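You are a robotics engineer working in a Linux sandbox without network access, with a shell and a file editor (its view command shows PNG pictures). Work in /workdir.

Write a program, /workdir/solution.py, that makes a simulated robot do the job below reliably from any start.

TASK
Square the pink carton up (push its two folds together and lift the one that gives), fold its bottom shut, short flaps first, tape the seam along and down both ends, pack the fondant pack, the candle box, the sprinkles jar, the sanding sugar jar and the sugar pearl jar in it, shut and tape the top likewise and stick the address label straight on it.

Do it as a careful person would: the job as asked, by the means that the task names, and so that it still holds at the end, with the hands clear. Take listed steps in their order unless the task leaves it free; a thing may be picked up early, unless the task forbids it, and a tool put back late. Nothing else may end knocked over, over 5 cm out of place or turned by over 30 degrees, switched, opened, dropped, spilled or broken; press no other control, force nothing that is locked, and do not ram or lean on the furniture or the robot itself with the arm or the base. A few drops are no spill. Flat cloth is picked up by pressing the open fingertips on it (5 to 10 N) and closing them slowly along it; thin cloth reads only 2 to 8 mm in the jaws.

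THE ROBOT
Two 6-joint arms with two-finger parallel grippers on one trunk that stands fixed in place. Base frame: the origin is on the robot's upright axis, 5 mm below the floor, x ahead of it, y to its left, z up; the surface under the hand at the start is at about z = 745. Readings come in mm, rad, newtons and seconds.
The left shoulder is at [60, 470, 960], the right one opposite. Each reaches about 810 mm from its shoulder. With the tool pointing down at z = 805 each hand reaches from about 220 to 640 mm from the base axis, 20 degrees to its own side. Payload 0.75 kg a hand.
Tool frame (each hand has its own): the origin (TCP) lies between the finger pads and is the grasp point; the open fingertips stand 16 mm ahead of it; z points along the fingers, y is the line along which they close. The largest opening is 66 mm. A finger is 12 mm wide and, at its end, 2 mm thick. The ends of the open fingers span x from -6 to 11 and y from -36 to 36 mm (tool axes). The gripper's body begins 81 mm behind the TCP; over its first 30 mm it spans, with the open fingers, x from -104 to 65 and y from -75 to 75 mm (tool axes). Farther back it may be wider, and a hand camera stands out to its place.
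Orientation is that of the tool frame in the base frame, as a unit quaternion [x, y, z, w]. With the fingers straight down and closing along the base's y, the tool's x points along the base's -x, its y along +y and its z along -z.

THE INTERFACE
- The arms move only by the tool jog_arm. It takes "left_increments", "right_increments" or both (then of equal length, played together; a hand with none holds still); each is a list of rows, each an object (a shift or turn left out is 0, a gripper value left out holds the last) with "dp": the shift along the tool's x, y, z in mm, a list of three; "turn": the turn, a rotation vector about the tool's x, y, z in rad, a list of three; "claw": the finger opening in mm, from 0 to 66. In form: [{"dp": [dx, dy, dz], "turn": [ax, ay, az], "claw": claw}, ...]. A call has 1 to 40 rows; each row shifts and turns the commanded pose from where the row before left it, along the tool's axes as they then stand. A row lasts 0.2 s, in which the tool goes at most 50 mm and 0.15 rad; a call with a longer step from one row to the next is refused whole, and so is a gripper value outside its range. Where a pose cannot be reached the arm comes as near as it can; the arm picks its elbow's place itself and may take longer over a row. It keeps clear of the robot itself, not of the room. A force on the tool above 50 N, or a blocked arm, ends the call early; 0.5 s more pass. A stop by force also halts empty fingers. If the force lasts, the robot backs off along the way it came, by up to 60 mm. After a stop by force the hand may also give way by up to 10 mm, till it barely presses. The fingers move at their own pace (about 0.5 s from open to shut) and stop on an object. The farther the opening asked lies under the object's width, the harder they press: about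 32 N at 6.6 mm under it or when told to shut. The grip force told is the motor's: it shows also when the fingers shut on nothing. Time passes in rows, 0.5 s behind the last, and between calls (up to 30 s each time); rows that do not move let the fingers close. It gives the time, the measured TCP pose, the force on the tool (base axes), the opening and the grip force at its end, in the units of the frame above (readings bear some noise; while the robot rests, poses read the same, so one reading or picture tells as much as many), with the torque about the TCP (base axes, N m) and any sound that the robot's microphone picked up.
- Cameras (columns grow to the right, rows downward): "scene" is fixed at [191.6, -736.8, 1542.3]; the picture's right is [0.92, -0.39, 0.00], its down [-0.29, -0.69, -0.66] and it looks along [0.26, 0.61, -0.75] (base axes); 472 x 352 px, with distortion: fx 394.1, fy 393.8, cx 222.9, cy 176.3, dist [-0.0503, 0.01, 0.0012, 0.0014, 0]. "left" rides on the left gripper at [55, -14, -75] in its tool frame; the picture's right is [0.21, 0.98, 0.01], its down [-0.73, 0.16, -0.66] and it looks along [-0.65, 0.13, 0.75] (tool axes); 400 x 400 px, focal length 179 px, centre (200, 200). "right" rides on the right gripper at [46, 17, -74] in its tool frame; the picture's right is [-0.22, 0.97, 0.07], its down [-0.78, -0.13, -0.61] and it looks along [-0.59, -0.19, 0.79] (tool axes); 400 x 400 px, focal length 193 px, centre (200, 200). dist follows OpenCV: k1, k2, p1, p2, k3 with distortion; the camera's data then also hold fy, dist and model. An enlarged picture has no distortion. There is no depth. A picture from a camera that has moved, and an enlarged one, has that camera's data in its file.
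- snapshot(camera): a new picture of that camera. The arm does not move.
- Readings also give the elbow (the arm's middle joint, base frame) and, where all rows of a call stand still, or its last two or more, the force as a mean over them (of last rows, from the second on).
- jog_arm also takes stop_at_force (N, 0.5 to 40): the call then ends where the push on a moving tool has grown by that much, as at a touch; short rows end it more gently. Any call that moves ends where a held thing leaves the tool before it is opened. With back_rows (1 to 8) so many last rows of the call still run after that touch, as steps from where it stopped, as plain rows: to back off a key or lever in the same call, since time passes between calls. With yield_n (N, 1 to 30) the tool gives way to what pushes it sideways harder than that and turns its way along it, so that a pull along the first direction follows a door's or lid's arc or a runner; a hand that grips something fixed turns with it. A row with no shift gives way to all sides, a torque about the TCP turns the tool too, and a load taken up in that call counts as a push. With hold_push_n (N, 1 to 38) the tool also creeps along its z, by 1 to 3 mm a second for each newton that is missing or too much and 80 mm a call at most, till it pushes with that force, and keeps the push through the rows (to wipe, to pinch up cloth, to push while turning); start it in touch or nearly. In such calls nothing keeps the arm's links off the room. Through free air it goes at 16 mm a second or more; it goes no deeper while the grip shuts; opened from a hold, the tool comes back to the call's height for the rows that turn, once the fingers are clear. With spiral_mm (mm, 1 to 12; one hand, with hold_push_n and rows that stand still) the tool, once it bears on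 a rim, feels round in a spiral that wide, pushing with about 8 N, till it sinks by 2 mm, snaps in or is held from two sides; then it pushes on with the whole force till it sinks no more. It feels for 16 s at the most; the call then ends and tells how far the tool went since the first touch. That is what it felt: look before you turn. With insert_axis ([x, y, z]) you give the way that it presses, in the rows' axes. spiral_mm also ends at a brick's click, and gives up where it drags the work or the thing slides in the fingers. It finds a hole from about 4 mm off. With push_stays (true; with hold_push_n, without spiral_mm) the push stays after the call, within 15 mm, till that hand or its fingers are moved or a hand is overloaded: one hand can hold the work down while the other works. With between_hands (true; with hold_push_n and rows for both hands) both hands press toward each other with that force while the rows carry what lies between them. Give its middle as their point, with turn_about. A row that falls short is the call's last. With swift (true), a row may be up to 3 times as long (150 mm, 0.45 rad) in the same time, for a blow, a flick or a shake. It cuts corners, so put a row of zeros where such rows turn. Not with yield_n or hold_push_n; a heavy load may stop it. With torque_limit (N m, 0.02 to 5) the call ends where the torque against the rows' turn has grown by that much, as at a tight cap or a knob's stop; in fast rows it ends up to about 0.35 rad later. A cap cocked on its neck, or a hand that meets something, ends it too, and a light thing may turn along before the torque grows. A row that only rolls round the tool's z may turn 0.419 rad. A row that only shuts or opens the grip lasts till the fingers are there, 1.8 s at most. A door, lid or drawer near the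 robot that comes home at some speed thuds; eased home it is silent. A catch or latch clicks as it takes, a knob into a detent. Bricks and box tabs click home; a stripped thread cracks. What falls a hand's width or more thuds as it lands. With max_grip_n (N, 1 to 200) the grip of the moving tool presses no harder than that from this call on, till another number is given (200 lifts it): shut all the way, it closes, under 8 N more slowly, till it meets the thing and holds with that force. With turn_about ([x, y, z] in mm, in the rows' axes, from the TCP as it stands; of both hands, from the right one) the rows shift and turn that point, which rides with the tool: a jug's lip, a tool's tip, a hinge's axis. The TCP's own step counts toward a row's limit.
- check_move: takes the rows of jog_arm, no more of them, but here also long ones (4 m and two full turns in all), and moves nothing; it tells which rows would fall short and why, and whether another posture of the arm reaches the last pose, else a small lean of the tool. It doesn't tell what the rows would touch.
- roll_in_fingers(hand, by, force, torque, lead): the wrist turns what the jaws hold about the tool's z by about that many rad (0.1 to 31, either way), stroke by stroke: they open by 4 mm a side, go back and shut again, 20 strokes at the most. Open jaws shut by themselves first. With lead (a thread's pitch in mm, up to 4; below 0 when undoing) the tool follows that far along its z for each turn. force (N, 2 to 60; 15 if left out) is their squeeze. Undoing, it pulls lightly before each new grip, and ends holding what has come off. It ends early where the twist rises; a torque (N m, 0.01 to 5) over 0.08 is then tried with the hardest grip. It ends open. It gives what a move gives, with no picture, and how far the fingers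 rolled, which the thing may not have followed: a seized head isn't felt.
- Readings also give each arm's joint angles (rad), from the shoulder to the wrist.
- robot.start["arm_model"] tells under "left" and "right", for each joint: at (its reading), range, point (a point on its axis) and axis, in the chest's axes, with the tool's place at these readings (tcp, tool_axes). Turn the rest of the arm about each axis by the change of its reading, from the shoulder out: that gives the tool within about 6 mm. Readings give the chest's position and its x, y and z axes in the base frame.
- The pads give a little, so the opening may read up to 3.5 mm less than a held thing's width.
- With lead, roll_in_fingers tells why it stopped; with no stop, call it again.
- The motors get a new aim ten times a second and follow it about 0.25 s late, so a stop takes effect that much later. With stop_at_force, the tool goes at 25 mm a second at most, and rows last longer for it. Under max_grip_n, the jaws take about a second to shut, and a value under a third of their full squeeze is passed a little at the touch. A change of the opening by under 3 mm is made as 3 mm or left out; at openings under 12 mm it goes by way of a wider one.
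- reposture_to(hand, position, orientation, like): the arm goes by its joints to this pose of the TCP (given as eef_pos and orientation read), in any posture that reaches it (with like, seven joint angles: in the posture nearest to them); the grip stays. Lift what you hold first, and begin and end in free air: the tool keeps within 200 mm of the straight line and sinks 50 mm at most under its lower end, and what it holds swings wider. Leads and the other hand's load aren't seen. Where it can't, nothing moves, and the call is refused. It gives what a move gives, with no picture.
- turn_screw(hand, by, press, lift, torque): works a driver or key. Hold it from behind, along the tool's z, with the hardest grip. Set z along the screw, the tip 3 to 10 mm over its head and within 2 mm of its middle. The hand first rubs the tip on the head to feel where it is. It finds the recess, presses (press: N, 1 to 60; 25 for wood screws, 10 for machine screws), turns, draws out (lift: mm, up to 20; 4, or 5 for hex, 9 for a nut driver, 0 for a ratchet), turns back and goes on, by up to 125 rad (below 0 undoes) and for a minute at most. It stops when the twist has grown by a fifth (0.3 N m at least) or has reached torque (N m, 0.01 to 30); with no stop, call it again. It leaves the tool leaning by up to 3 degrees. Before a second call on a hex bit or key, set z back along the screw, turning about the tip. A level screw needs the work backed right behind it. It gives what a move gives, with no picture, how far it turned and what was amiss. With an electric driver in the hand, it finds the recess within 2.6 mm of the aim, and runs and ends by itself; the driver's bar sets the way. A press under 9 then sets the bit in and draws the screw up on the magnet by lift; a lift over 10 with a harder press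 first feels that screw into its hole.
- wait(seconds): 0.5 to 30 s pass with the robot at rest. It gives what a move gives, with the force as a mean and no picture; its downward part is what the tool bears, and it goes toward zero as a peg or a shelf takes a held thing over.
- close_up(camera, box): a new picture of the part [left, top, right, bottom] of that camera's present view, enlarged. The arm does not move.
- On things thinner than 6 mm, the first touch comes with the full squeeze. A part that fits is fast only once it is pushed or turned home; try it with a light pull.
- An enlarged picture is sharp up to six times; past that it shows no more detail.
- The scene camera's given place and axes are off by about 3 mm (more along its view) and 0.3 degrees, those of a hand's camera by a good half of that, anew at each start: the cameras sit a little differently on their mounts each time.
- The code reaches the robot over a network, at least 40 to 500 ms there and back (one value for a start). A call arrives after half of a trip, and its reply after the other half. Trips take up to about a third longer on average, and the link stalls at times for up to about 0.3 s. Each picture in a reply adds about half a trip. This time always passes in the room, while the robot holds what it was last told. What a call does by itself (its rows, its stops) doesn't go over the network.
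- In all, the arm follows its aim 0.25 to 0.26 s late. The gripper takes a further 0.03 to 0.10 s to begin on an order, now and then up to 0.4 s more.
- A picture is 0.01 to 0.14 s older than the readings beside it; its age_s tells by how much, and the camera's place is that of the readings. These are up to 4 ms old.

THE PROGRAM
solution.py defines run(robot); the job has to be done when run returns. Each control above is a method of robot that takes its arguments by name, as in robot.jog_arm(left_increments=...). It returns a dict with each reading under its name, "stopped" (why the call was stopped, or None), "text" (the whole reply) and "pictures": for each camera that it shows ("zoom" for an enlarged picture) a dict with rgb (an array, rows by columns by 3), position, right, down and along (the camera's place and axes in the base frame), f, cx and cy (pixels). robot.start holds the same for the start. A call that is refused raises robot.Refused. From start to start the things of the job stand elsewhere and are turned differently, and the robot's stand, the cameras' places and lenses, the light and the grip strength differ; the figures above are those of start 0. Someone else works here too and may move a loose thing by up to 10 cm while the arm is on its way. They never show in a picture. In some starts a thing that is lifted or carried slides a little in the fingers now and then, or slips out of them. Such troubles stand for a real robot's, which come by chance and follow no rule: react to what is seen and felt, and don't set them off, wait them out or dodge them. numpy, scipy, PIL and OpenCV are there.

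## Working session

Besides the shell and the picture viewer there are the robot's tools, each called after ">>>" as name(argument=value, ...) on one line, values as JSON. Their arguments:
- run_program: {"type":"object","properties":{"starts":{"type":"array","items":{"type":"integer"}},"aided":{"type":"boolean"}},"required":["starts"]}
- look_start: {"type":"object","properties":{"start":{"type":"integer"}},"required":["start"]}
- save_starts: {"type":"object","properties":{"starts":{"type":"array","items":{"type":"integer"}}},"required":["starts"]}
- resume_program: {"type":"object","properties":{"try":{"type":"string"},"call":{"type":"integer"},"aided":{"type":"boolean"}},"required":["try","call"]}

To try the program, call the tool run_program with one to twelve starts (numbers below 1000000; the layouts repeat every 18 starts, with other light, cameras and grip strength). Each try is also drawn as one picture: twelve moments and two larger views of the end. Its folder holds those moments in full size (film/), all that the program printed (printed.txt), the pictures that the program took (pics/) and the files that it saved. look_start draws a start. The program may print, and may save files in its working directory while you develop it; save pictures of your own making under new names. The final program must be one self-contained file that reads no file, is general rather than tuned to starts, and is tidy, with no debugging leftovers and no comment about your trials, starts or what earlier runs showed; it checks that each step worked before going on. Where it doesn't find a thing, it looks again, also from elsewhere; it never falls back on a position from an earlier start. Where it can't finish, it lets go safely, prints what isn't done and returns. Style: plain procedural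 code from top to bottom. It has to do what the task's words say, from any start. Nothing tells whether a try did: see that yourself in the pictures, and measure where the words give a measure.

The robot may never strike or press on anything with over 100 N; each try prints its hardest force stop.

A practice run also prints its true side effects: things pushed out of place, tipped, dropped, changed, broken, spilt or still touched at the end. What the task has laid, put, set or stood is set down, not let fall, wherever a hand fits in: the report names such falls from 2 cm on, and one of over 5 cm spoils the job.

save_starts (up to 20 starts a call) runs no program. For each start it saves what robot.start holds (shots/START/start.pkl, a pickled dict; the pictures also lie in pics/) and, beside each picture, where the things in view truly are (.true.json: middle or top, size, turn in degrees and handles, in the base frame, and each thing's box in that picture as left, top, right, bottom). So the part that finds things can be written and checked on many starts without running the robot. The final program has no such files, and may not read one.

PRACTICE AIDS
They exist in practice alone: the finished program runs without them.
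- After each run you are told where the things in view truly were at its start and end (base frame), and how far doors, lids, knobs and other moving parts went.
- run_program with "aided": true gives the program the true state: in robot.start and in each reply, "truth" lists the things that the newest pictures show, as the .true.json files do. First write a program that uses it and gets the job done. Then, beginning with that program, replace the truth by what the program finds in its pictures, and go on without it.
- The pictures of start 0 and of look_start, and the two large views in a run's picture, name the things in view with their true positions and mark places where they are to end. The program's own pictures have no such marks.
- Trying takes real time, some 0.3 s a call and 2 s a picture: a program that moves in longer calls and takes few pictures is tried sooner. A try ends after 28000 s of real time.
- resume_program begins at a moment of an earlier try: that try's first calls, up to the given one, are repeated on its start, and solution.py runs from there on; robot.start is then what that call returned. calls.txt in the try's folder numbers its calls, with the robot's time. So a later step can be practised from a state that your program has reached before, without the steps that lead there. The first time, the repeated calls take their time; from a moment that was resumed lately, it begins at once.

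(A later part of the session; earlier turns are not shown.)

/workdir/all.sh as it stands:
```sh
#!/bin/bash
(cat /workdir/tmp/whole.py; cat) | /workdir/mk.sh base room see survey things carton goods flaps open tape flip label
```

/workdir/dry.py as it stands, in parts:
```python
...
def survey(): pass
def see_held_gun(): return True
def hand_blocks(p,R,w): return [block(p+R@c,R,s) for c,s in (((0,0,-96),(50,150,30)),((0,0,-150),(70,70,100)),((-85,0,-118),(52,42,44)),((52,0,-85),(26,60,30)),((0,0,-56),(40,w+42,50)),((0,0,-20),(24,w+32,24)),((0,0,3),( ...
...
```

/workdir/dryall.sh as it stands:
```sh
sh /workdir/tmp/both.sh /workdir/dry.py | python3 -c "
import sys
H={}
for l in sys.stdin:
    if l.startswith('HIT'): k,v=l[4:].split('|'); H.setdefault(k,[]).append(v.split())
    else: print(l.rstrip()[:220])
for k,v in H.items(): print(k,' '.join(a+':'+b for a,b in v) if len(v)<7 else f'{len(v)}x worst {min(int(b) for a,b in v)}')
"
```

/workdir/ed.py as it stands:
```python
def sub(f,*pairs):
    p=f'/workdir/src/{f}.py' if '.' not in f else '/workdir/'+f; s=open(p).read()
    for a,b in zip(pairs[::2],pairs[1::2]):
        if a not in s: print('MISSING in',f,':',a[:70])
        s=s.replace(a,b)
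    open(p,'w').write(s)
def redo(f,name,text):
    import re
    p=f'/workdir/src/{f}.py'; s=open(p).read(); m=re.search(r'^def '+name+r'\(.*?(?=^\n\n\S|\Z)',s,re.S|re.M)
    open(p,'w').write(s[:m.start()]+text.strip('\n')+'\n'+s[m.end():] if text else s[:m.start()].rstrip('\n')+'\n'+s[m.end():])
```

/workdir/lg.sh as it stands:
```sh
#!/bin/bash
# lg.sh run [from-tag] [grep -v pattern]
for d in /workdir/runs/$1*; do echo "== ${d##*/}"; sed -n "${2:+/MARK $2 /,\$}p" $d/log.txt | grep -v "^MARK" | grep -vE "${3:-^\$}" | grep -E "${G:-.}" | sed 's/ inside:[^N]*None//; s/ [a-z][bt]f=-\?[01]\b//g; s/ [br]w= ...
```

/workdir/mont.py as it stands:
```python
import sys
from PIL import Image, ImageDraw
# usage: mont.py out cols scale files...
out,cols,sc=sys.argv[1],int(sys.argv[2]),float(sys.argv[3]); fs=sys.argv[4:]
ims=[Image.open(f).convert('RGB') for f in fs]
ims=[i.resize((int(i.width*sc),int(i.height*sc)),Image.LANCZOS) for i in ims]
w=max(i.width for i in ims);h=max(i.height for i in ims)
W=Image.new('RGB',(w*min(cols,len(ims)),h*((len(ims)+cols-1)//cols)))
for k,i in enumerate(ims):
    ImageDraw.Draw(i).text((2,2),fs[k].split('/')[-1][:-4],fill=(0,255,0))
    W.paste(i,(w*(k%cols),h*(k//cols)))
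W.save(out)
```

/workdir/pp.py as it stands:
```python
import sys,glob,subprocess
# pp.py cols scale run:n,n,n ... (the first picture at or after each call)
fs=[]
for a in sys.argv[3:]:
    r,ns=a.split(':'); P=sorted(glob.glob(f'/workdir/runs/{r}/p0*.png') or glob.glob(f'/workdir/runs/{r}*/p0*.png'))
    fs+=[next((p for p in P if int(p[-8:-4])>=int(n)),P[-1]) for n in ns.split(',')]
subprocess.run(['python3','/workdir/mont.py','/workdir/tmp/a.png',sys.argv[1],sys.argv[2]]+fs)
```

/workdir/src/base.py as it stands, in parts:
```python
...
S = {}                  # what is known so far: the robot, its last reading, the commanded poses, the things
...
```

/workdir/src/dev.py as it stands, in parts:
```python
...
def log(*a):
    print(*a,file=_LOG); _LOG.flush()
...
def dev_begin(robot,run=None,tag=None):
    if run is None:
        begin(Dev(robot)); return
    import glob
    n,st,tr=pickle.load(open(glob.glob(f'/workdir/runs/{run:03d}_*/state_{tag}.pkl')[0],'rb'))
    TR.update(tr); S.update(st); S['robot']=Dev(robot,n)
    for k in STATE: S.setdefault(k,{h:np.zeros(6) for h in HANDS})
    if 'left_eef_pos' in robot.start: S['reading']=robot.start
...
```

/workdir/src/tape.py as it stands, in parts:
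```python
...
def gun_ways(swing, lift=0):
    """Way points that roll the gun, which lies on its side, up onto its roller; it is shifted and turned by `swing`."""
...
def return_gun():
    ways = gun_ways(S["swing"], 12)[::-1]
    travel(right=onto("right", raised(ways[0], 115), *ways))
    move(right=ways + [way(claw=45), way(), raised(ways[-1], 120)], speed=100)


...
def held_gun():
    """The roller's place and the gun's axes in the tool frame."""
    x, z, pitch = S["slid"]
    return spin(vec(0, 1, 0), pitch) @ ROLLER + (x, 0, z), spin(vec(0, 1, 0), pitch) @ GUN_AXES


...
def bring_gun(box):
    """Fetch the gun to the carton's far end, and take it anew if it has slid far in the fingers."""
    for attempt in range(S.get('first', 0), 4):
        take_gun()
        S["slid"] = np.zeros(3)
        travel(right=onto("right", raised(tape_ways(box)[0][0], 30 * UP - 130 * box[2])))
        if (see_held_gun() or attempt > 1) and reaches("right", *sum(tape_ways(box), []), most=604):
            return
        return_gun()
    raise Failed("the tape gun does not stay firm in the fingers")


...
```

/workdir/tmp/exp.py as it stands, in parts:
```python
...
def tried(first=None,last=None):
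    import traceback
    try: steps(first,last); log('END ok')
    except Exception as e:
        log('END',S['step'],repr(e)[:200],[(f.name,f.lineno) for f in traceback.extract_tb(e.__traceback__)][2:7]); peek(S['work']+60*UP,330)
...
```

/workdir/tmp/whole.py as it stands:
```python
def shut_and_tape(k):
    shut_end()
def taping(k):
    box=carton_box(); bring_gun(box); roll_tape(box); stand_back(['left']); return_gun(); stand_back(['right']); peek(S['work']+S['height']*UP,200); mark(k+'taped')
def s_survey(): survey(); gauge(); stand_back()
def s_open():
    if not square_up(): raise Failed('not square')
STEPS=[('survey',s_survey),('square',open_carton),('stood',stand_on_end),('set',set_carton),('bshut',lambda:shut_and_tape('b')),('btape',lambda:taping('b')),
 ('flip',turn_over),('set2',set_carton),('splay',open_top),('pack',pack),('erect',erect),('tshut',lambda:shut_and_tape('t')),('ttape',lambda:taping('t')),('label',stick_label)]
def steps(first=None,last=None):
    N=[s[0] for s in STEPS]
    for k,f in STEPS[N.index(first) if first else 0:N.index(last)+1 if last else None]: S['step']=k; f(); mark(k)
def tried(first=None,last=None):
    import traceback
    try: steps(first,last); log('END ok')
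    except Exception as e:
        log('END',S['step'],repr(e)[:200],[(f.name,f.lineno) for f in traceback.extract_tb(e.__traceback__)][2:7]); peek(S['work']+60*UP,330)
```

>>> run_program(starts=[2,7,9,12,13,14,15,16], aided=true)

```text
start 2: the program ran to its end; ended at 62 s after 39 calls; force stops 0; side effects: none; picture: runs/126_start2/film.png
truly, at the start (base frame, mm): pink carton middle [354.0, -135.0, 741.0], turned -96.0 degrees; fondant pack middle [385.0, 251.0, 756.0], turned -107.0 degrees; pink carton inside top [309.0, -130.0, 818.0], turned -96.0 degrees; candle box middle [335.0, 92.0, 752.0], turned -175.0 degrees; sprinkles jar middle [454.0, 344.0, 773.0], turned 17.0 degrees; sanding sugar jar middle [473.0, 228.0, 773.0], turned 97.0 degrees; sugar pearl jar middle [448.0, 120.0, 773.0], turned -7.0 degrees; address label middle [573.0, 160.0, 815.0], turned -107.0 degrees; pink carton left wall middle [357.0, -100.0, 748.0], turned to 2.0 degrees (shut 90.0, open 0.0); pink carton left bottom flap middle [272.0, -91.0, 748.0], turned to 0.0 degrees (shut 90.0, open 0.0); label feeder middle [598.0, 152.0, 777.0], turned -107.0 degrees; pink carton left top flap middle [442.0, -108.0, 748.0], turned to 0.0 degrees (shut 90.0, open 0.0); pink carton front bottom flap middle [265.0, -126.0, 741.0], turned to 0.0 degrees (shut 90.0, open 0.0); pink carton front top flap middle [442.0, -143.0, 741.0], turned to 0.0 degrees (shut 90.0, open 0.0); pink carton back wall middle [339.0, -284.0, 751.0], turned to 178.0 degrees (shut 90.0, open 0.0); pink carton back bottom flap middle [250.0, -275.0, 751.0], turned to 0.0 degrees (shut 90.0, open 0.0)
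truly, at the end (base frame, mm): pink carton middle [354.0, -135.0, 741.0], turned -96.0 degrees; fondant pack middle [385.0, 251.0, 756.0], turned -107.0 degrees; pink carton inside top [309.0, -130.0, 818.0], turned -96.0 degrees; candle box middle [335.0, 92.0, 752.0], turned -175.0 degrees; sprinkles jar middle [454.0, 344.0, 773.0], turned 17.0 degrees; sanding sugar jar middle [473.0, 228.0, 773.0], turned 97.0 degrees; sugar pearl jar middle [448.0, 120.0, 773.0], turned -7.0 degrees; address label middle [573.0, 160.0, 815.0], turned -107.0 degrees; pink carton back wall middle [339.0, -284.0, 751.0], turned to 178.0 degrees (shut 90.0, open 0.0); pink carton back bottom flap middle [250.0, -275.0, 751.0], turned to 0.0 degrees (shut 90.0, open 0.0); pink carton right top flap middle [420.0, -327.0, 744.0], turned to -0.0 degrees (shut 90.0, open 0.0); blue tape gun middle [477.0, -517.0, 769.0], turned -41.0 degrees; pink carton back top flap middle [427.0, -293.0, 751.0], turned to 0.0 degrees (shut 90.0, open 0.0); pink carton left bottom flap middle [272.0, -91.0, 748.0], turned to 0.0 degrees (shut 90.0, open 0.0); pink carton left wall middle [357.0, -100.0, 748.0], turned to 2.0 degrees (shut 90.0, open 0.0); pink carton front bottom flap middle [265.0, -126.0, 741.0], turned to 0.0 degrees (shut 90.0, open 0.0)
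truly, parts that move: pink carton left wall turns from 90 (shut) to 0 (open) degrees: 2 at the start, 2 to 2 on the way, 2 at the end; pink carton left bottom flap turns from 90 (shut) to 0 (open) degrees: 0 at the start, 0 to 0 on the way, 0 at the end; pink carton left top flap turns from 90 (shut) to 0 (open) degrees: 0 at the start, 0 to 0 on the way, 0 at the end; pink carton front bottom flap turns from 90 (shut) to 0 (open) degrees: 0 at the start, 0 to 0 on the way, 0 at the end; pink carton front top flap turns from 90 (shut) to 0 (open) degrees: 0 at the start, 0 to 0 on the way, 0 at the end; pink carton back wall turns from 90 (shut) to 0 (open) degrees: 178 at the start, 178 to 178 on the way, 178 at the end; pink carton back bottom flap turns from 90 (shut) to 0 (open) degrees: 0 at the start, 0 to 0 on the way, 0 at the end; pink carton back top flap turns from 90 (shut) to 0 (open) degrees: 0 at the start, 0 to 0 on the way, 0 at the end

start 7: the program ran to its end; ended at 59 s after 38 calls; force stops 0; side effects: none; picture: runs/126_start7/film.png
truly, at the start (base frame, mm): pink carton middle [411.0, -173.0, 744.0], turned -92.0 degrees; fondant pack middle [413.0, 122.0, 758.0], turned -153.0 degrees; pink carton inside top [367.0, -172.0, 820.0], turned -92.0 degrees; candle box middle [309.0, 223.0, 754.0], turned 11.0 degrees; sprinkles jar middle [503.0, 12.0, 779.0], turned -62.0 degrees; sanding sugar jar middle [394.0, 273.0, 779.0], turned 174.0 degrees; sugar pearl jar middle [382.0, 28.0, 779.0], turned -52.0 degrees; address label middle [533.0, 121.0, 817.0], turned -92.0 degrees; pink carton left wall middle [412.0, -138.0, 750.0], turned to 2.0 degrees (shut 90.0, open 0.0); pink carton left bottom flap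 middle [327.0, -135.0, 750.0], turned to 0.0 degrees (shut 90.0, open 0.0); pink carton front bottom flap middle [322.0, -170.0, 744.0], turned to 0.0 degrees (shut 90.0, open 0.0); pink carton left top flap middle [497.0, -141.0, 750.0], turned to 0.0 degrees (shut 90.0, open 0.0); pink carton front top flap middle [500.0, -176.0, 744.0], turned to 0.0 degrees (shut 90.0, open 0.0); pink carton back wall middle [406.0, -323.0, 753.0], turned to 178.0 degrees (shut 90.0, open 0.0); pink carton back bottom flap middle [317.0, -320.0, 753.0], turned to 0.0 degrees (shut 90.0, open 0.0); pink carton back top flap middle [495.0, -326.0, 753.0], turned to 0.0 degrees (shut 90.0, open 0.0)
truly, at the end (base frame, mm): pink carton middle [411.0, -173.0, 744.0], turned -92.0 degrees; fondant pack middle [413.0, 122.0, 758.0], turned -153.0 degrees; pink carton inside top [367.0, -172.0, 820.0], turned -92.0 degrees; candle box middle [309.0, 223.0, 754.0], turned 11.0 degrees; sprinkles jar middle [503.0, 12.0, 779.0], turned -62.0 degrees; sanding sugar jar middle [394.0, 273.0, 779.0], turned 174.0 degrees; sugar pearl jar middle [382.0, 28.0, 779.0], turned -52.0 degrees; address label middle [533.0, 121.0, 817.0], turned -92.0 degrees; pink carton back bottom flap middle [317.0, -320.0, 753.0], turned to 0.0 degrees (shut 90.0, open 0.0); blue tape gun middle [414.0, -555.0, 771.0], turned -5.0 degrees; pink carton right wall middle [405.0, -358.0, 746.0], turned to 2.0 degrees (shut 90.0, open 0.0); pink carton back wall middle [406.0, -323.0, 753.0], turned to 178.0 degrees (shut 90.0, open 0.0); pink carton right top flap middle [490.0, -361.0, 746.0], turned to -0.0 degrees (shut 90.0, open 0.0); pink carton back top flap middle [495.0, -326.0, 753.0], turned to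 0.0 degrees (shut 90.0, open 0.0); pink carton left bottom flap middle [327.0, -135.0, 750.0], turned to 0.0 degrees (shut 90.0, open 0.0); pink carton front bottom flap middle [322.0, -170.0, 744.0], turned to 0.0 degrees (shut 90.0, open 0.0)
truly, parts that move: pink carton left wall turns from 90 (shut) to 0 (open) degrees: 2 at the start, 2 to 2 on the way, 2 at the end; pink carton left bottom flap turns from 90 (shut) to 0 (open) degrees: 0 at the start, 0 to 0 on the way, 0 at the end; pink carton front bottom flap turns from 90 (shut) to 0 (open) degrees: 0 at the start, 0 to 0 on the way, 0 at the end; pink carton left top flap turns from 90 (shut) to 0 (open) degrees: 0 at the start, 0 to 0 on the way, 0 at the end; pink carton front top flap turns from 90 (shut) to 0 (open) degrees: 0 at the start, 0 to 0 on the way, 0 at the end; pink carton back wall turns from 90 (shut) to 0 (open) degrees: 178 at the start, 178 to 178 on the way, 178 at the end; pink carton back bottom flap turns from 90 (shut) to 0 (open) degrees: 0 at the start, 0 to 0 on the way, 0 at the end; pink carton back top flap turns from 90 (shut) to 0 (open) degrees: 0 at the start, 0 to 0 on the way, 0 at the end

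start 9: the program ran to its end; ended at 57 s after 38 calls; force stops 0; side effects: none; picture: runs/126_start9/film.png
truly, at the start (base frame, mm): pink carton middle [425.0, -63.0, 740.0], turned -88.0 degrees; fondant pack middle [375.0, 172.0, 755.0], turned -84.0 degrees; pink carton inside top [380.0, -64.0, 817.0], turned -88.0 degrees; candle box middle [498.0, 151.0, 751.0], turned 51.0 degrees; sprinkles jar middle [570.0, 39.0, 773.0], turned 97.0 degrees; sanding sugar jar middle [391.0, 341.0, 773.0], turned 51.0 degrees; sugar pearl jar middle [522.0, 279.0, 773.0], turned 36.0 degrees; address label middle [623.0, 199.0, 814.0], turned -99.0 degrees; pink carton left bottom flap middle [339.0, -31.0, 747.0], turned to 0.0 degrees (shut 90.0, open 0.0); pink carton front bottom flap middle [336.0, -66.0, 740.0], turned to 0.0 degrees (shut 90.0, open 0.0); pink carton back bottom flap middle [341.0, -216.0, 750.0], turned to 0.0 degrees (shut 90.0, open 0.0); pink carton left wall middle [423.0, -28.0, 747.0], turned to 2.0 degrees (shut 90.0, open 0.0); pink carton back wall middle [430.0, -213.0, 750.0], turned to 178.0 degrees (shut 90.0, open 0.0); pink carton left top flap middle [508.0, -25.0, 747.0], turned to 0.0 degrees (shut 90.0, open 0.0); pink carton front top flap middle [513.0, -60.0, 740.0], turned to 0.0 degrees (shut 90.0, open 0.0); pink carton back top flap middle [519.0, -209.0, 750.0], turned to 0.0 degrees (shut 90.0, open 0.0)
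truly, at the end (base frame, mm): pink carton middle [425.0, -63.0, 740.0], turned -88.0 degrees; fondant pack middle [375.0, 172.0, 755.0], turned -84.0 degrees; pink carton inside top [380.0, -64.0, 817.0], turned -88.0 degrees; candle box middle [498.0, 151.0, 751.0], turned 51.0 degrees; sprinkles jar middle [570.0, 39.0, 773.0], turned 97.0 degrees; sanding sugar jar middle [391.0, 341.0, 773.0], turned 51.0 degrees; sugar pearl jar middle [522.0, 279.0, 773.0], turned 36.0 degrees; address label middle [623.0, 199.0, 814.0], turned -99.0 degrees; pink carton left bottom flap middle [339.0, -31.0, 747.0], turned to 0.0 degrees (shut 90.0, open 0.0); pink carton front bottom flap middle [336.0, -66.0, 740.0], turned to 0.0 degrees (shut 90.0, open 0.0); pink carton left wall middle [423.0, -28.0, 747.0], turned to 2.0 degrees (shut 90.0, open 0.0); pink carton right bottom flap middle [346.0, -251.0, 743.0], turned to -0.0 degrees (shut 90.0, open 0.0); pink carton back bottom flap middle [341.0, -216.0, 750.0], turned to 0.0 degrees (shut 90.0, open 0.0); pink carton right wall middle [431.0, -248.0, 743.0], turned to 2.0 degrees (shut 90.0, open 0.0); blue tape gun middle [549.0, -460.0, 768.0], turned -16.0 degrees; pink carton back wall middle [430.0, -213.0, 750.0], turned to 178.0 degrees (shut 90.0, open 0.0)
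truly, parts that move: pink carton left bottom flap turns from 90 (shut) to 0 (open) degrees: 0 at the start, 0 to 0 on the way, 0 at the end; pink carton front bottom flap turns from 90 (shut) to 0 (open) degrees: 0 at the start, 0 to 0 on the way, 0 at the end; pink carton back bottom flap turns from 90 (shut) to 0 (open) degrees: 0 at the start, 0 to 0 on the way, 0 at the end; pink carton left wall turns from 90 (shut) to 0 (open) degrees: 2 at the start, 2 to 2 on the way, 2 at the end; pink carton back wall turns from 90 (shut) to 0 (open) degrees: 178 at the start, 178 to 178 on the way, 178 at the end; pink carton left top flap turns from 90 (shut) to 0 (open) degrees: 0 at the start, 0 to 0 on the way, 0 at the end; pink carton front top flap turns from 90 (shut) to 0 (open) degrees: 0 at the start, 0 to 0 on the way, 0 at the end; pink carton back top flap turns from 90 (shut) to 0 (open) degrees: 0 at the start, 0 to 0 on the way, 0 at the end

start 12: the program ran to its end; ended at 54 s after 38 calls; force stops 0; side effects: none; picture: runs/126_start12/film.png
truly, at the start (base frame, mm): fondant pack middle [287.0, 55.0, 759.0], turned -98.0 degrees; pink carton inside top [417.0, -257.0, 821.0], turned 12.0 degrees; candle box middle [417.0, 138.0, 754.0], turned 78.0 degrees; sprinkles jar middle [345.0, 232.0, 776.0], turned -41.0 degrees; sanding sugar jar middle [465.0, 9.0, 776.0], turned -91.0 degrees; sugar pearl jar middle [488.0, 251.0, 776.0], turned 85.0 degrees; address label middle [573.0, 36.0, 817.0], turned -93.0 degrees; pink carton left wall middle [373.0, -221.0, 750.0], turned to 2.0 degrees (shut 90.0, open 0.0); pink carton left top flap middle [356.0, -138.0, 750.0], turned to 0.0 degrees (shut 90.0, open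 0.0); pink carton left bottom flap middle [391.0, -304.0, 750.0], turned to 0.0 degrees (shut 90.0, open 0.0); pink carton front top flap middle [389.0, -127.0, 744.0], turned to 0.0 degrees (shut 90.0, open 0.0); pink carton front bottom flap middle [426.0, -301.0, 744.0], turned to 0.0 degrees (shut 90.0, open 0.0); label feeder middle [599.0, 35.0, 780.0], turned -93.0 degrees; pink carton back top flap middle [536.0, -96.0, 753.0], turned to 0.0 degrees (shut 90.0, open 0.0); pink carton back wall middle [554.0, -183.0, 753.0], turned to 178.0 degrees (shut 90.0, open 0.0); pink carton back bottom flap middle [572.0, -270.0, 753.0], turned to 0.0 degrees (shut 90.0, open 0.0)
truly, at the end (base frame, mm): fondant pack middle [287.0, 55.0, 759.0], turned -98.0 degrees; pink carton inside top [417.0, -257.0, 821.0], turned 12.0 degrees; candle box middle [417.0, 138.0, 754.0], turned 78.0 degrees; sprinkles jar middle [345.0, 232.0, 776.0], turned -41.0 degrees; sanding sugar jar middle [465.0, 9.0, 776.0], turned -91.0 degrees; sugar pearl jar middle [488.0, 251.0, 776.0], turned 85.0 degrees; address label middle [573.0, 36.0, 817.0], turned -93.0 degrees; pink carton left bottom flap middle [391.0, -304.0, 750.0], turned to 0.0 degrees (shut 90.0, open 0.0); pink carton front bottom flap middle [426.0, -301.0, 744.0], turned to 0.0 degrees (shut 90.0, open 0.0); pink carton left wall middle [373.0, -221.0, 750.0], turned to 2.0 degrees (shut 90.0, open 0.0); pink carton left top flap middle [356.0, -138.0, 750.0], turned to 0.0 degrees (shut 90.0, open 0.0); pink carton front top flap middle [389.0, -127.0, 744.0], turned to 0.0 degrees (shut 90.0, open 0.0); blue tape gun middle [595.0, -546.0, 771.0], turned -22.0 degrees; pink carton back bottom flap middle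 [572.0, -270.0, 753.0], turned to 0.0 degrees (shut 90.0, open 0.0); label feeder middle [599.0, 35.0, 780.0], turned -93.0 degrees; pink carton back top flap middle [536.0, -96.0, 753.0], turned to 0.0 degrees (shut 90.0, open 0.0)
truly, parts that move: pink carton left wall turns from 90 (shut) to 0 (open) degrees: 2 at the start, 2 to 2 on the way, 2 at the end; pink carton left top flap turns from 90 (shut) to 0 (open) degrees: 0 at the start, 0 to 0 on the way, 0 at the end; pink carton left bottom flap turns from 90 (shut) to 0 (open) degrees: 0 at the start, 0 to 0 on the way, 0 at the end; pink carton front top flap turns from 90 (shut) to 0 (open) degrees: 0 at the start, 0 to 0 on the way, 0 at the end; pink carton front bottom flap turns from 90 (shut) to 0 (open) degrees: 0 at the start, 0 to 0 on the way, 0 at the end; pink carton back top flap turns from 90 (shut) to 0 (open) degrees: 0 at the start, 0 to 0 on the way, 0 at the end; pink carton back wall turns from 90 (shut) to 0 (open) degrees: 178 at the start, 178 to 178 on the way, 178 at the end; pink carton back bottom flap turns from 90 (shut) to 0 (open) degrees: 0 at the start, 0 to 0 on the way, 0 at the end

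start 13: the program ran to its end; ended at 59 s after 38 calls; force stops 0; side effects: none; picture: runs/126_start13/film.png
truly, at the start (base frame, mm): fondant pack middle [323.0, 158.0, 751.0], turned 14.0 degrees; pink carton inside top [478.0, -229.0, 813.0], turned -85.0 degrees; candle box middle [331.0, -73.0, 748.0], turned 103.0 degrees; sprinkles jar middle [430.0, -16.0, 772.0], turned -144.0 degrees; sanding sugar jar middle [472.0, 183.0, 772.0], turned 99.0 degrees; sugar pearl jar middle [385.0, 69.0, 772.0], turned -135.0 degrees; address label middle [540.0, 48.0, 810.0], turned -82.0 degrees; pink carton left bottom flap middle [435.0, -197.0, 743.0], turned to 0.0 degrees (shut 90.0, open 0.0); pink carton front bottom flap middle [434.0, -233.0, 737.0], turned to 0.0 degrees (shut 90.0, open 0.0); pink carton back bottom flap middle [446.0, -382.0, 746.0], turned to 0.0 degrees (shut 90.0, open 0.0); pink carton left wall middle [520.0, -190.0, 743.0], turned to 2.0 degrees (shut 90.0, open 0.0); label feeder middle [566.0, 52.0, 772.0], turned -82.0 degrees; pink carton right bottom flap middle [453.0, -417.0, 739.0], turned to -0.0 degrees (shut 90.0, open 0.0); pink carton back wall middle [535.0, -375.0, 746.0], turned to 178.0 degrees (shut 90.0, open 0.0); pink carton right wall middle [538.0, -410.0, 739.0], turned to 2.0 degrees (shut 90.0, open 0.0); pink carton left top flap middle [604.0, -183.0, 743.0], turned to 0.0 degrees (shut 90.0, open 0.0)
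truly, at the end (base frame, mm): pink carton middle [523.0, -225.0, 737.0], turned -85.0 degrees; fondant pack middle [323.0, 158.0, 751.0], turned 14.0 degrees; pink carton inside top [478.0, -229.0, 813.0], turned -85.0 degrees; candle box middle [331.0, -73.0, 748.0], turned 103.0 degrees; sprinkles jar middle [430.0, -16.0, 772.0], turned -144.0 degrees; sanding sugar jar middle [472.0, 183.0, 772.0], turned 99.0 degrees; sugar pearl jar middle [385.0, 69.0, 772.0], turned -135.0 degrees; address label middle [540.0, 48.0, 810.0], turned -82.0 degrees; pink carton back bottom flap middle [446.0, -382.0, 746.0], turned to 0.0 degrees (shut 90.0, open 0.0); pink carton right bottom flap middle [453.0, -417.0, 739.0], turned to -0.0 degrees (shut 90.0, open 0.0); pink carton back wall middle [535.0, -375.0, 746.0], turned to 178.0 degrees (shut 90.0, open 0.0); pink carton right wall middle [538.0, -410.0, 739.0], turned to 2.0 degrees (shut 90.0, open 0.0); pink carton front bottom flap middle [434.0, -233.0, 737.0], turned to 0.0 degrees (shut 90.0, open 0.0); label feeder middle [566.0, 52.0, 772.0], turned -82.0 degrees; pink carton left bottom flap middle [435.0, -197.0, 743.0], turned to 0.0 degrees (shut 90.0, open 0.0); blue tape gun middle [585.0, -574.0, 764.0], turned 10.0 degrees
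truly, parts that move: pink carton left bottom flap turns from 90 (shut) to 0 (open) degrees: 0 at the start, 0 to 0 on the way, 0 at the end; pink carton front bottom flap turns from 90 (shut) to 0 (open) degrees: 0 at the start, 0 to 0 on the way, 0 at the end; pink carton back bottom flap turns from 90 (shut) to 0 (open) degrees: 0 at the start, 0 to 0 on the way, 0 at the end; pink carton left wall turns from 90 (shut) to 0 (open) degrees: 2 at the start, 2 to 2 on the way, 2 at the end; pink carton right bottom flap turns from 90 (shut) to 0 (open) degrees: -0 at the start, -0 to -0 on the way, -0 at the end; pink carton back wall turns from 90 (shut) to 0 (open) degrees: 178 at the start, 178 to 178 on the way, 178 at the end; pink carton right wall turns from 90 (shut) to 0 (open) degrees: 2 at the start, 2 to 2 on the way, 2 at the end; pink carton left top flap turns from 90 (shut) to 0 (open) degrees: 0 at the start, 0 to 0 on the way, 0 at the end

start 14: the program ran to its end; ended at 55 s after 38 calls; force stops 0; side effects: none; picture: runs/126_start14/film.png
truly, at the start (base frame, mm): fondant pack middle [280.0, 221.0, 746.0], turned -92.0 degrees; pink carton inside top [429.0, -98.0, 809.0], turned -79.0 degrees; candle box middle [330.0, 49.0, 742.0], turned -164.0 degrees; sprinkles jar middle [558.0, 77.0, 764.0], turned 86.0 degrees; sanding sugar jar middle [363.0, 173.0, 764.0], turned -157.0 degrees; sugar pearl jar middle [389.0, 277.0, 764.0], turned -97.0 degrees; address label middle [533.0, 176.0, 806.0], turned -84.0 degrees; pink carton left bottom flap middle [383.0, -71.0, 739.0], turned to 0.0 degrees (shut 90.0, open 0.0); pink carton front bottom flap middle [385.0, -106.0, 732.0], turned to 0.0 degrees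 (shut 90.0, open 0.0); pink carton left wall middle [466.0, -56.0, 739.0], turned to 2.0 degrees (shut 90.0, open 0.0); pink carton back bottom flap middle [413.0, -254.0, 742.0], turned to 0.0 degrees (shut 90.0, open 0.0); pink carton back wall middle [500.0, -237.0, 742.0], turned to 178.0 degrees (shut 90.0, open 0.0); pink carton right bottom flap middle [423.0, -288.0, 735.0], turned to -0.0 degrees (shut 90.0, open 0.0); pink carton left top flap middle [550.0, -40.0, 739.0], turned to 0.0 degrees (shut 90.0, open 0.0); pink carton front top flap middle [560.0, -74.0, 732.0], turned to 0.0 degrees (shut 90.0, open 0.0); pink carton right wall middle [507.0, -272.0, 735.0], turned to 2.0 degrees (shut 90.0, open 0.0)
truly, at the end (base frame, mm): fondant pack middle [280.0, 221.0, 746.0], turned -92.0 degrees; pink carton inside top [429.0, -98.0, 809.0], turned -79.0 degrees; candle box middle [330.0, 49.0, 742.0], turned -164.0 degrees; sprinkles jar middle [558.0, 77.0, 764.0], turned 86.0 degrees; sanding sugar jar middle [363.0, 173.0, 764.0], turned -157.0 degrees; sugar pearl jar middle [389.0, 277.0, 764.0], turned -97.0 degrees; address label middle [533.0, 176.0, 806.0], turned -84.0 degrees; pink carton left bottom flap middle [383.0, -71.0, 739.0], turned to 0.0 degrees (shut 90.0, open 0.0); pink carton right bottom flap middle [423.0, -288.0, 735.0], turned to -0.0 degrees (shut 90.0, open 0.0); blue tape gun middle [523.0, -525.0, 760.0], turned 12.0 degrees; pink carton back bottom flap middle [413.0, -254.0, 742.0], turned to 0.0 degrees (shut 90.0, open 0.0); pink carton front bottom flap middle [385.0, -106.0, 732.0], turned to 0.0 degrees (shut 90.0, open 0.0); pink carton left wall middle [466.0, -56.0, 739.0], turned to 2.0 degrees (shut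 90.0, open 0.0); pink carton right wall middle [507.0, -272.0, 735.0], turned to 2.0 degrees (shut 90.0, open 0.0); label feeder middle [558.0, 179.0, 768.0], turned -84.0 degrees; pink carton back wall middle [500.0, -237.0, 742.0], turned to 178.0 degrees (shut 90.0, open 0.0)
truly, parts that move: pink carton left bottom flap turns from 90 (shut) to 0 (open) degrees: 0 at the start, 0 to 0 on the way, 0 at the end; pink carton front bottom flap turns from 90 (shut) to 0 (open) degrees: 0 at the start, 0 to 0 on the way, 0 at the end; pink carton left wall turns from 90 (shut) to 0 (open) degrees: 2 at the start, 2 to 2 on the way, 2 at the end; pink carton back bottom flap turns from 90 (shut) to 0 (open) degrees: 0 at the start, 0 to 0 on the way, 0 at the end; pink carton back wall turns from 90 (shut) to 0 (open) degrees: 178 at the start, 178 to 178 on the way, 178 at the end; pink carton right bottom flap turns from 90 (shut) to 0 (open) degrees: -0 at the start, -0 to -0 on the way, -0 at the end; pink carton left top flap turns from 90 (shut) to 0 (open) degrees: 0 at the start, 0 to 0 on the way, 0 at the end; pink carton front top flap turns from 90 (shut) to 0 (open) degrees: 0 at the start, 0 to 0 on the way, 0 at the end

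start 15: the program ran to its end; ended at 56 s after 38 calls; force stops 0; side effects: none; picture: runs/126_start15/film.png
truly, at the start (base frame, mm): fondant pack middle [389.0, 227.0, 749.0], turned 123.0 degrees; pink carton inside top [442.0, -212.0, 811.0], turned -107.0 degrees; candle box middle [366.0, 110.0, 744.0], turned 145.0 degrees; sprinkles jar middle [599.0, 181.0, 768.0], turned -33.0 degrees; sanding sugar jar middle [572.0, -87.0, 768.0], turned 169.0 degrees; sugar pearl jar middle [514.0, -95.0, 768.0], turned -19.0 degrees; address label middle [595.0, 52.0, 807.0], turned -94.0 degrees; label feeder middle [621.0, 50.0, 770.0], turned -94.0 degrees; pink carton left bottom flap middle [413.0, -166.0, 741.0], turned to 0.0 degrees (shut 90.0, open 0.0); pink carton front bottom flap middle [400.0, -199.0, 734.0], turned to 0.0 degrees (shut 90.0, open 0.0); pink carton back bottom flap middle [356.0, -342.0, 743.0], turned to 0.0 degrees (shut 90.0, open 0.0); pink carton left wall middle [495.0, -191.0, 741.0], turned to 2.0 degrees (shut 90.0, open 0.0); pink carton back wall middle [441.0, -368.0, 743.0], turned to 178.0 degrees (shut 90.0, open 0.0); pink carton left top flap middle [576.0, -216.0, 741.0], turned to 0.0 degrees (shut 90.0, open 0.0); pink carton front top flap middle [570.0, -250.0, 734.0], turned to 0.0 degrees (shut 90.0, open 0.0); pink carton back top flap middle [526.0, -394.0, 743.0], turned to 0.0 degrees (shut 90.0, open 0.0)
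truly, at the end (base frame, mm): pink carton middle [485.0, -225.0, 734.0], turned -107.0 degrees; fondant pack middle [389.0, 227.0, 749.0], turned 123.0 degrees; pink carton inside top [442.0, -212.0, 811.0], turned -107.0 degrees; candle box middle [366.0, 110.0, 744.0], turned 145.0 degrees; sprinkles jar middle [599.0, 181.0, 768.0], turned -33.0 degrees; sanding sugar jar middle [572.0, -87.0, 768.0], turned 169.0 degrees; sugar pearl jar middle [514.0, -95.0, 768.0], turned -19.0 degrees; address label middle [595.0, 52.0, 807.0], turned -94.0 degrees; pink carton back bottom flap middle [356.0, -342.0, 743.0], turned to 0.0 degrees (shut 90.0, open 0.0); pink carton right wall middle [431.0, -402.0, 737.0], turned to 2.0 degrees (shut 90.0, open 0.0); pink carton back wall middle [441.0, -368.0, 743.0], turned to 178.0 degrees (shut 90.0, open 0.0); blue tape gun middle [472.0, -618.0, 761.0], turned 24.0 degrees; pink carton back top flap middle [526.0, -394.0, 743.0], turned to 0.0 degrees (shut 90.0, open 0.0); pink carton front bottom flap middle [400.0, -199.0, 734.0], turned to 0.0 degrees (shut 90.0, open 0.0); pink carton left bottom flap middle [413.0, -166.0, 741.0], turned to 0.0 degrees (shut 90.0, open 0.0); pink carton left wall middle [495.0, -191.0, 741.0], turned to 2.0 degrees (shut 90.0, open 0.0)
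truly, parts that move: pink carton left bottom flap turns from 90 (shut) to 0 (open) degrees: 0 at the start, 0 to 0 on the way, 0 at the end; pink carton front bottom flap turns from 90 (shut) to 0 (open) degrees: 0 at the start, 0 to 0 on the way, 0 at the end; pink carton back bottom flap turns from 90 (shut) to 0 (open) degrees: 0 at the start, 0 to 0 on the way, 0 at the end; pink carton left wall turns from 90 (shut) to 0 (open) degrees: 2 at the start, 2 to 2 on the way, 2 at the end; pink carton back wall turns from 90 (shut) to 0 (open) degrees: 178 at the start, 178 to 178 on the way, 178 at the end; pink carton left top flap turns from 90 (shut) to 0 (open) degrees: 0 at the start, 0 to 0 on the way, 0 at the end; pink carton front top flap turns from 90 (shut) to 0 (open) degrees: 0 at the start, 0 to 0 on the way, 0 at the end; pink carton back top flap turns from 90 (shut) to 0 (open) degrees: 0 at the start, 0 to 0 on the way, 0 at the end

start 16: the program ran to its end; ended at 61 s after 38 calls; force stops 0; side effects: none; picture: runs/126_start16/film.png
truly, at the start (base frame, mm): pink carton middle [411.0, -195.0, 749.0], turned -95.0 degrees; fondant pack middle [431.0, 40.0, 764.0], turned -167.0 degrees; pink carton inside top [367.0, -191.0, 826.0], turned -95.0 degrees; candle box middle [553.0, 25.0, 759.0], turned 20.0 degrees; sprinkles jar middle [324.0, 0.0, 781.0], turned 46.0 degrees; sanding sugar jar middle [340.0, 153.0, 781.0], turned -125.0 degrees; sugar pearl jar middle [424.0, 273.0, 781.0], turned -120.0 degrees; address label middle [548.0, 162.0, 822.0], turned -95.0 degrees; pink carton left bottom flap middle [330.0, -152.0, 755.0], turned to 0.0 degrees (shut 90.0, open 0.0); pink carton left wall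 middle [414.0, -160.0, 755.0], turned to 2.0 degrees (shut 90.0, open 0.0); pink carton front bottom flap middle [323.0, -187.0, 749.0], turned to 0.0 degrees (shut 90.0, open 0.0); pink carton left top flap middle [499.0, -167.0, 755.0], turned to 0.0 degrees (shut 90.0, open 0.0); pink carton front top flap middle [500.0, -203.0, 749.0], turned to 0.0 degrees (shut 90.0, open 0.0); pink carton back bottom flap middle [309.0, -336.0, 758.0], turned to 0.0 degrees (shut 90.0, open 0.0); pink carton back wall middle [398.0, -344.0, 758.0], turned to 178.0 degrees (shut 90.0, open 0.0); label feeder middle [574.0, 160.0, 785.0], turned -95.0 degrees
truly, at the end (base frame, mm): pink carton middle [411.0, -195.0, 749.0], turned -95.0 degrees; fondant pack middle [431.0, 40.0, 764.0], turned -167.0 degrees; pink carton inside top [367.0, -191.0, 826.0], turned -95.0 degrees; candle box middle [553.0, 25.0, 759.0], turned 20.0 degrees; sprinkles jar middle [324.0, 0.0, 781.0], turned 46.0 degrees; sanding sugar jar middle [340.0, 153.0, 781.0], turned -125.0 degrees; sugar pearl jar middle [424.0, 273.0, 781.0], turned -120.0 degrees; address label middle [548.0, 162.0, 822.0], turned -95.0 degrees; pink carton right bottom flap middle [310.0, -371.0, 751.0], turned to -0.0 degrees (shut 90.0, open 0.0); pink carton back bottom flap middle [309.0, -336.0, 758.0], turned to 0.0 degrees (shut 90.0, open 0.0); pink carton right wall middle [395.0, -379.0, 751.0], turned to 2.0 degrees (shut 90.0, open 0.0); pink carton back wall middle [398.0, -344.0, 758.0], turned to 178.0 degrees (shut 90.0, open 0.0); pink carton right top flap middle [479.0, -387.0, 751.0], turned to -0.0 degrees (shut 90.0, open 0.0); pink carton back top flap middle [486.0, -352.0, 758.0], turned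 to 0.0 degrees (shut 90.0, open 0.0); pink carton left bottom flap middle [330.0, -152.0, 755.0], turned to 0.0 degrees (shut 90.0, open 0.0); blue tape gun middle [515.0, -630.0, 776.0], turned -53.0 degrees
truly, parts that move: pink carton left bottom flap turns from 90 (shut) to 0 (open) degrees: 0 at the start, 0 to 0 on the way, 0 at the end; pink carton left wall turns from 90 (shut) to 0 (open) degrees: 2 at the start, 2 to 2 on the way, 2 at the end; pink carton front bottom flap turns from 90 (shut) to 0 (open) degrees: 0 at the start, 0 to 0 on the way, 0 at the end; pink carton left top flap turns from 90 (shut) to 0 (open) degrees: 0 at the start, 0 to 0 on the way, 0 at the end; pink carton front top flap turns from 90 (shut) to 0 (open) degrees: 0 at the start, 0 to 0 on the way, 0 at the end; pink carton back bottom flap turns from 90 (shut) to 0 (open) degrees: 0 at the start, 0 to 0 on the way, 0 at the end; pink carton back wall turns from 90 (shut) to 0 (open) degrees: 178 at the start, 178 to 178 on the way, 178 at the end; pink carton right bottom flap turns from 90 (shut) to 0 (open) degrees: -0 at the start, -0 to -0 on the way, -0 at the end
```

```bash
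cd /workdir; G="END|EXC|stopped|thud|snap" W=200 ./lg.sh 126
```

```text
== 126_start12
END survey KeyError('slid') [('s_survey', 1939), ('survey', 828), ('choose_work_place', 1624), ('gun_at', 1614), ('held_gun', 1608)]

== 126_start13
END survey KeyError('slid') [('s_survey', 1939), ('survey', 828), ('choose_work_place', 1624), ('gun_at', 1614), ('held_gun', 1608)]

== 126_start14
END survey KeyError('slid') [('s_survey', 1939), ('survey', 828), ('choose_work_place', 1624), ('gun_at', 1614), ('held_gun', 1608)]

== 126_start15
END survey KeyError('slid') [('s_survey', 1939), ('survey', 828), ('choose_work_place', 1624), ('gun_at', 1614), ('held_gun', 1608)]

== 126_start16
END survey KeyError('slid') [('s_survey', 1939), ('survey', 828), ('choose_work_place', 1624), ('gun_at', 1614), ('held_gun', 1608)]

== 126_start2
END survey KeyError('slid') [('s_survey', 1939), ('survey', 828), ('choose_work_place', 1624), ('gun_at', 1614), ('held_gun', 1608)]

== 126_start7
END survey KeyError('slid') [('s_survey', 1939), ('survey', 828), ('choose_work_place', 1624), ('gun_at', 1614), ('held_gun', 1608)]

== 126_start9
END survey KeyError('slid') [('s_survey', 1939), ('survey', 828), ('choose_work_place', 1624), ('gun_at', 1614), ('held_gun', 1608)]
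```

```bash
cd /workdir && cat > tmp/e.py <<'E'
from ed import *
sub('tape','''        S["slid"] = np.zeros(3)
''','','''    ways = gun_ways(S["swing"], 12)[::-1]
''','''    ways, S["slid"] = gun_ways(S["swing"], 12)[::-1], np.zeros(3)
''','''x, z, pitch = S["slid"]''','''x, z, pitch = S.get("slid", (0, 0, 0))''')
sub('dry.py','def see_held_gun(): ','def see_held_gun(): S["slid"]=np.zeros(3); ')
E
python3 tmp/e.py; ./all.sh <<'E'
def run(robot):
    dev_begin(robot); tried()
E
sh dryall.sh; grep -E "seen (red|white|blue)" runs/118_start10/log.txt | tail -8 | cut -c1-110; ls runs/118_start10/p*.png | tail -9 | tr '\n' ' '; grep -E "seen (white|blue)" runs/116_start0/log.txt | cut -c1-24 | tr '\n' ' '
```

```text
10 WORK [ 355. -165.  744.] -10.5
pack:pick l label  1:-8
tshut:fold_right_flap l platform  15x worst -20
ttape:roll r platform  16x worst -12
ttape:roll_tape r platform  12x worst -9
label:take_label l platform  1:-1
flip:turn_over r handle  2:-12 9:-4
pack:pick l red jar  3:-7
pack:pick l white jar  7:-7 15:-7
splay:splay l q5  10:-1
tshut:fold_near_flap l platform  10:-13
tshut:hold_seam l platform  10:-3
ttape:roll l platform  10:-3
ttape:roll_tape l platform  10:-3
ttape:lift_left_hand l platform  10:-3
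label:stick_label l platform  10:-8
pack:pick r carton  11:-2
pack:put l blue jar  16:0
pack:pick l platform  17:-2
[81] seen red jar [301. -61. -90.] err [-45.9  -1.7   0. ] sc 0.18 [0.3 0.5] [ 0  0 58  0]
[86] seen red jar [288. -55. -90.] err [-58.8   4.4   0. ] sc 0.22 [0.3 0.3] [56  0]
[91] seen red jar [293. -65. -90.] err [-53.9  -5.8   0. ] sc 0.21 [0.2 0.2] [66  0]
[101] seen red jar [284. -56. -90.] err [-62.6   3.5   0. ] sc 0.24 [0.3 0.3] [57  0]
[107] seen red jar [290. -65. -90.] err [-56.1  -5.9   0. ] sc 0.23 [0.2 0.2] [69  0]
[117] seen red jar [283. -56. -90.] err [-63.4   3.8   0. ] sc 0.26 [0.3 0.3] [61  0]
[123] seen red jar [291. -65. -90.] err [-55.6  -5.7   0. ] sc 0.24 [0.2 0.2] [72  0]
[128] seen red jar [285. -55. -90.] err [-61.7   4.3   0. ] sc 0.24 [0.3 0.3] [60  0]
runs/118_start10/p0107.png runs/118_start10/p0116.png runs/118_start10/p0117.png runs/118_start10/p0122.png runs/118_start10/p0123.png runs/118_start10/p0127.png runs/118_start10/p0128.png runs/118_start10/p0134.png runs/118_start10/p0135.png [55] seen white jar [489 [64] seen white jar [346 [459] seen blue jar [492 [468] seen blue jar [296 [478] seen blue jar [296 [494] seen white jar [34 [503] seen white jar [30 [512] seen white jar [30 
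```

```bash
cd /workdir && python3 pp.py 3 1.0 118_start10:85,86,127 116_start0:54,477,511
```

```text
(no output)
```

View /workdir/tmp/a.png

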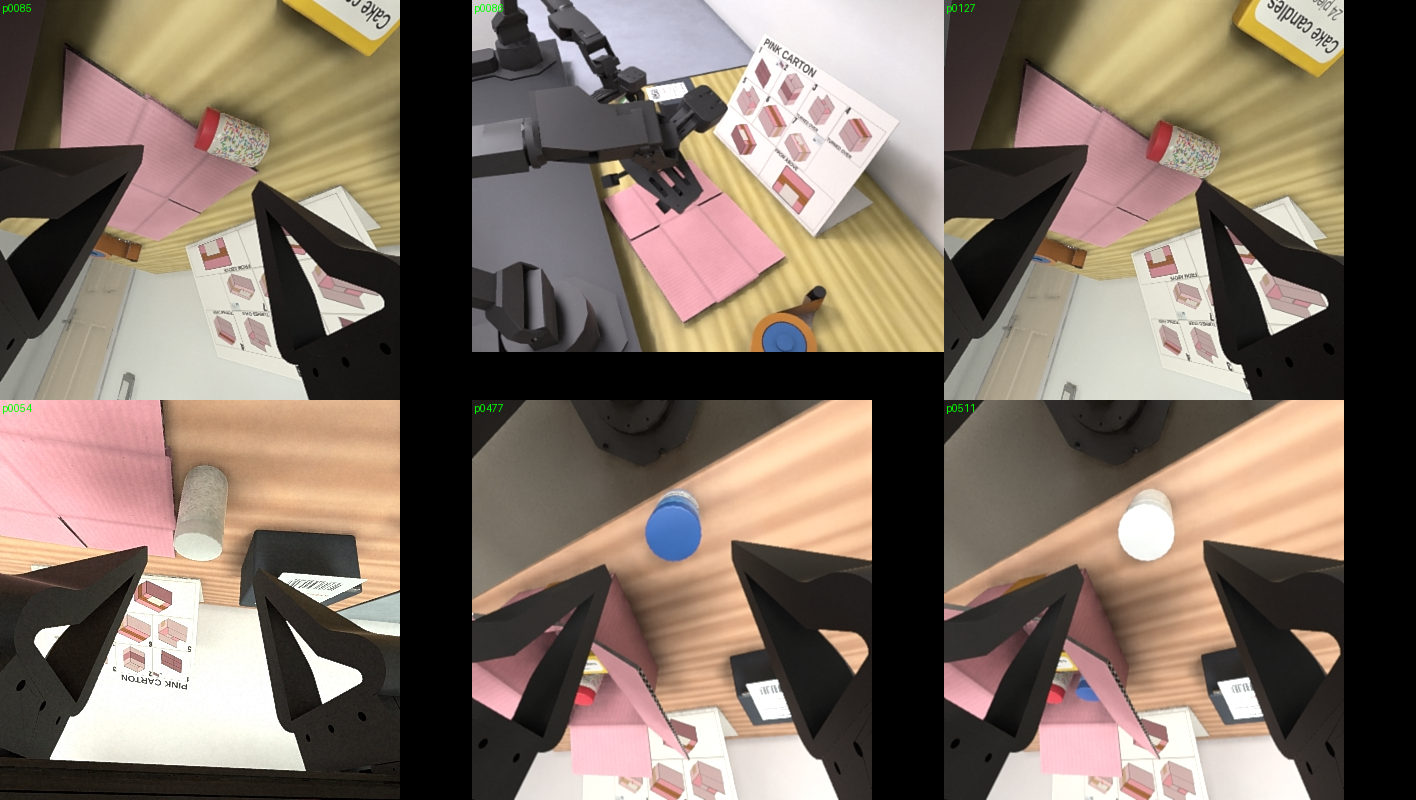

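```bash
cd /workdir && python3 - <<'E'
import re,glob,collections,numpy as np
H=collections.defaultdict(list)
for f in glob.glob('/workdir/runs/11[0-8]*/log.txt'):
    for l in open(f):
        m=re.match(r'\[(\d+)\] seen (.*?) \[.*err \[(.*?)\] sc (\S+)',l)
        if m:
            e=np.hypot(*map(float,m[3].split()[:2])); H[m[2],e>8].append(float(m[4]))
for k,v in sorted(H.items()): print(k,len(v),sorted(v)[:6],max(v))
E
grep -n "def plan_grid" -A4 src/survey.py; grep -o "side effects[^;]*;[^;]*;[^;]*;" runs/118_start10/*.txt | head -3; sed -n '/\[7[0-9]\]/p' runs/118_start10/log.txt | cut -c1-170
```

```text
('blue jar', np.False_) 27 [0.55, 0.63, 0.67, 0.68, 0.7, 0.7] 0.76
('blue jar', np.True_) 1 [0.72] 0.72
('candle box', np.False_) 39 [0.17, 0.26, 0.27, 0.33, 0.37, 0.37] 0.86
('candle box', np.True_) 7 [0.15, 0.17, 0.17, 0.41, 0.42, 0.43] 0.45
('fondant pack', np.False_) 34 [0.42, 0.46, 0.47, 0.48, 0.48, 0.5] 0.83
('gun', np.False_) 18 [0.5, 0.52, 0.52, 0.53, 0.6, 0.62] 0.78
('label', np.False_) 4 [0.47, 0.48, 0.74, 0.8] 0.8
('red jar', np.False_) 33 [0.6, 0.62, 0.75, 0.75, 0.75, 0.76] 0.85
('red jar', np.True_) 9 [0.03, 0.18, 0.21, 0.22, 0.23, 0.24] 0.26
('white jar', np.False_) 37 [0.6, 0.67, 0.68, 0.69, 0.7, 0.72] 0.84
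('white jar', np.True_) 6 [0.29, 0.34, 0.35, 0.35, 0.41, 0.74] 0.74
32:def plan_grid(height, step=4.0):
33-    """Points on a level plane over the part of the table that the hands reach."""
34-    x, y = np.meshgrid(np.arange(120, 820, step), np.arange(-850, 520, step), indexing="ij")
35-    return np.dstack([x, y, np.full_like(x, height)])
36-
  [70] stopped in row 4 (left hand): the held thing left the tool; the commanded pose is now the measured one
[71] put t=158.9 | l p[397 292 869] e[0 0 0] F[0 0 3] M[ 1  1 -1] w0.0
[74] seen red jar [ 306. -131.  -90.] err [-40.9 -71.4   0. ] sc 0.03 [0.4 1.3] [ 0 42]
```

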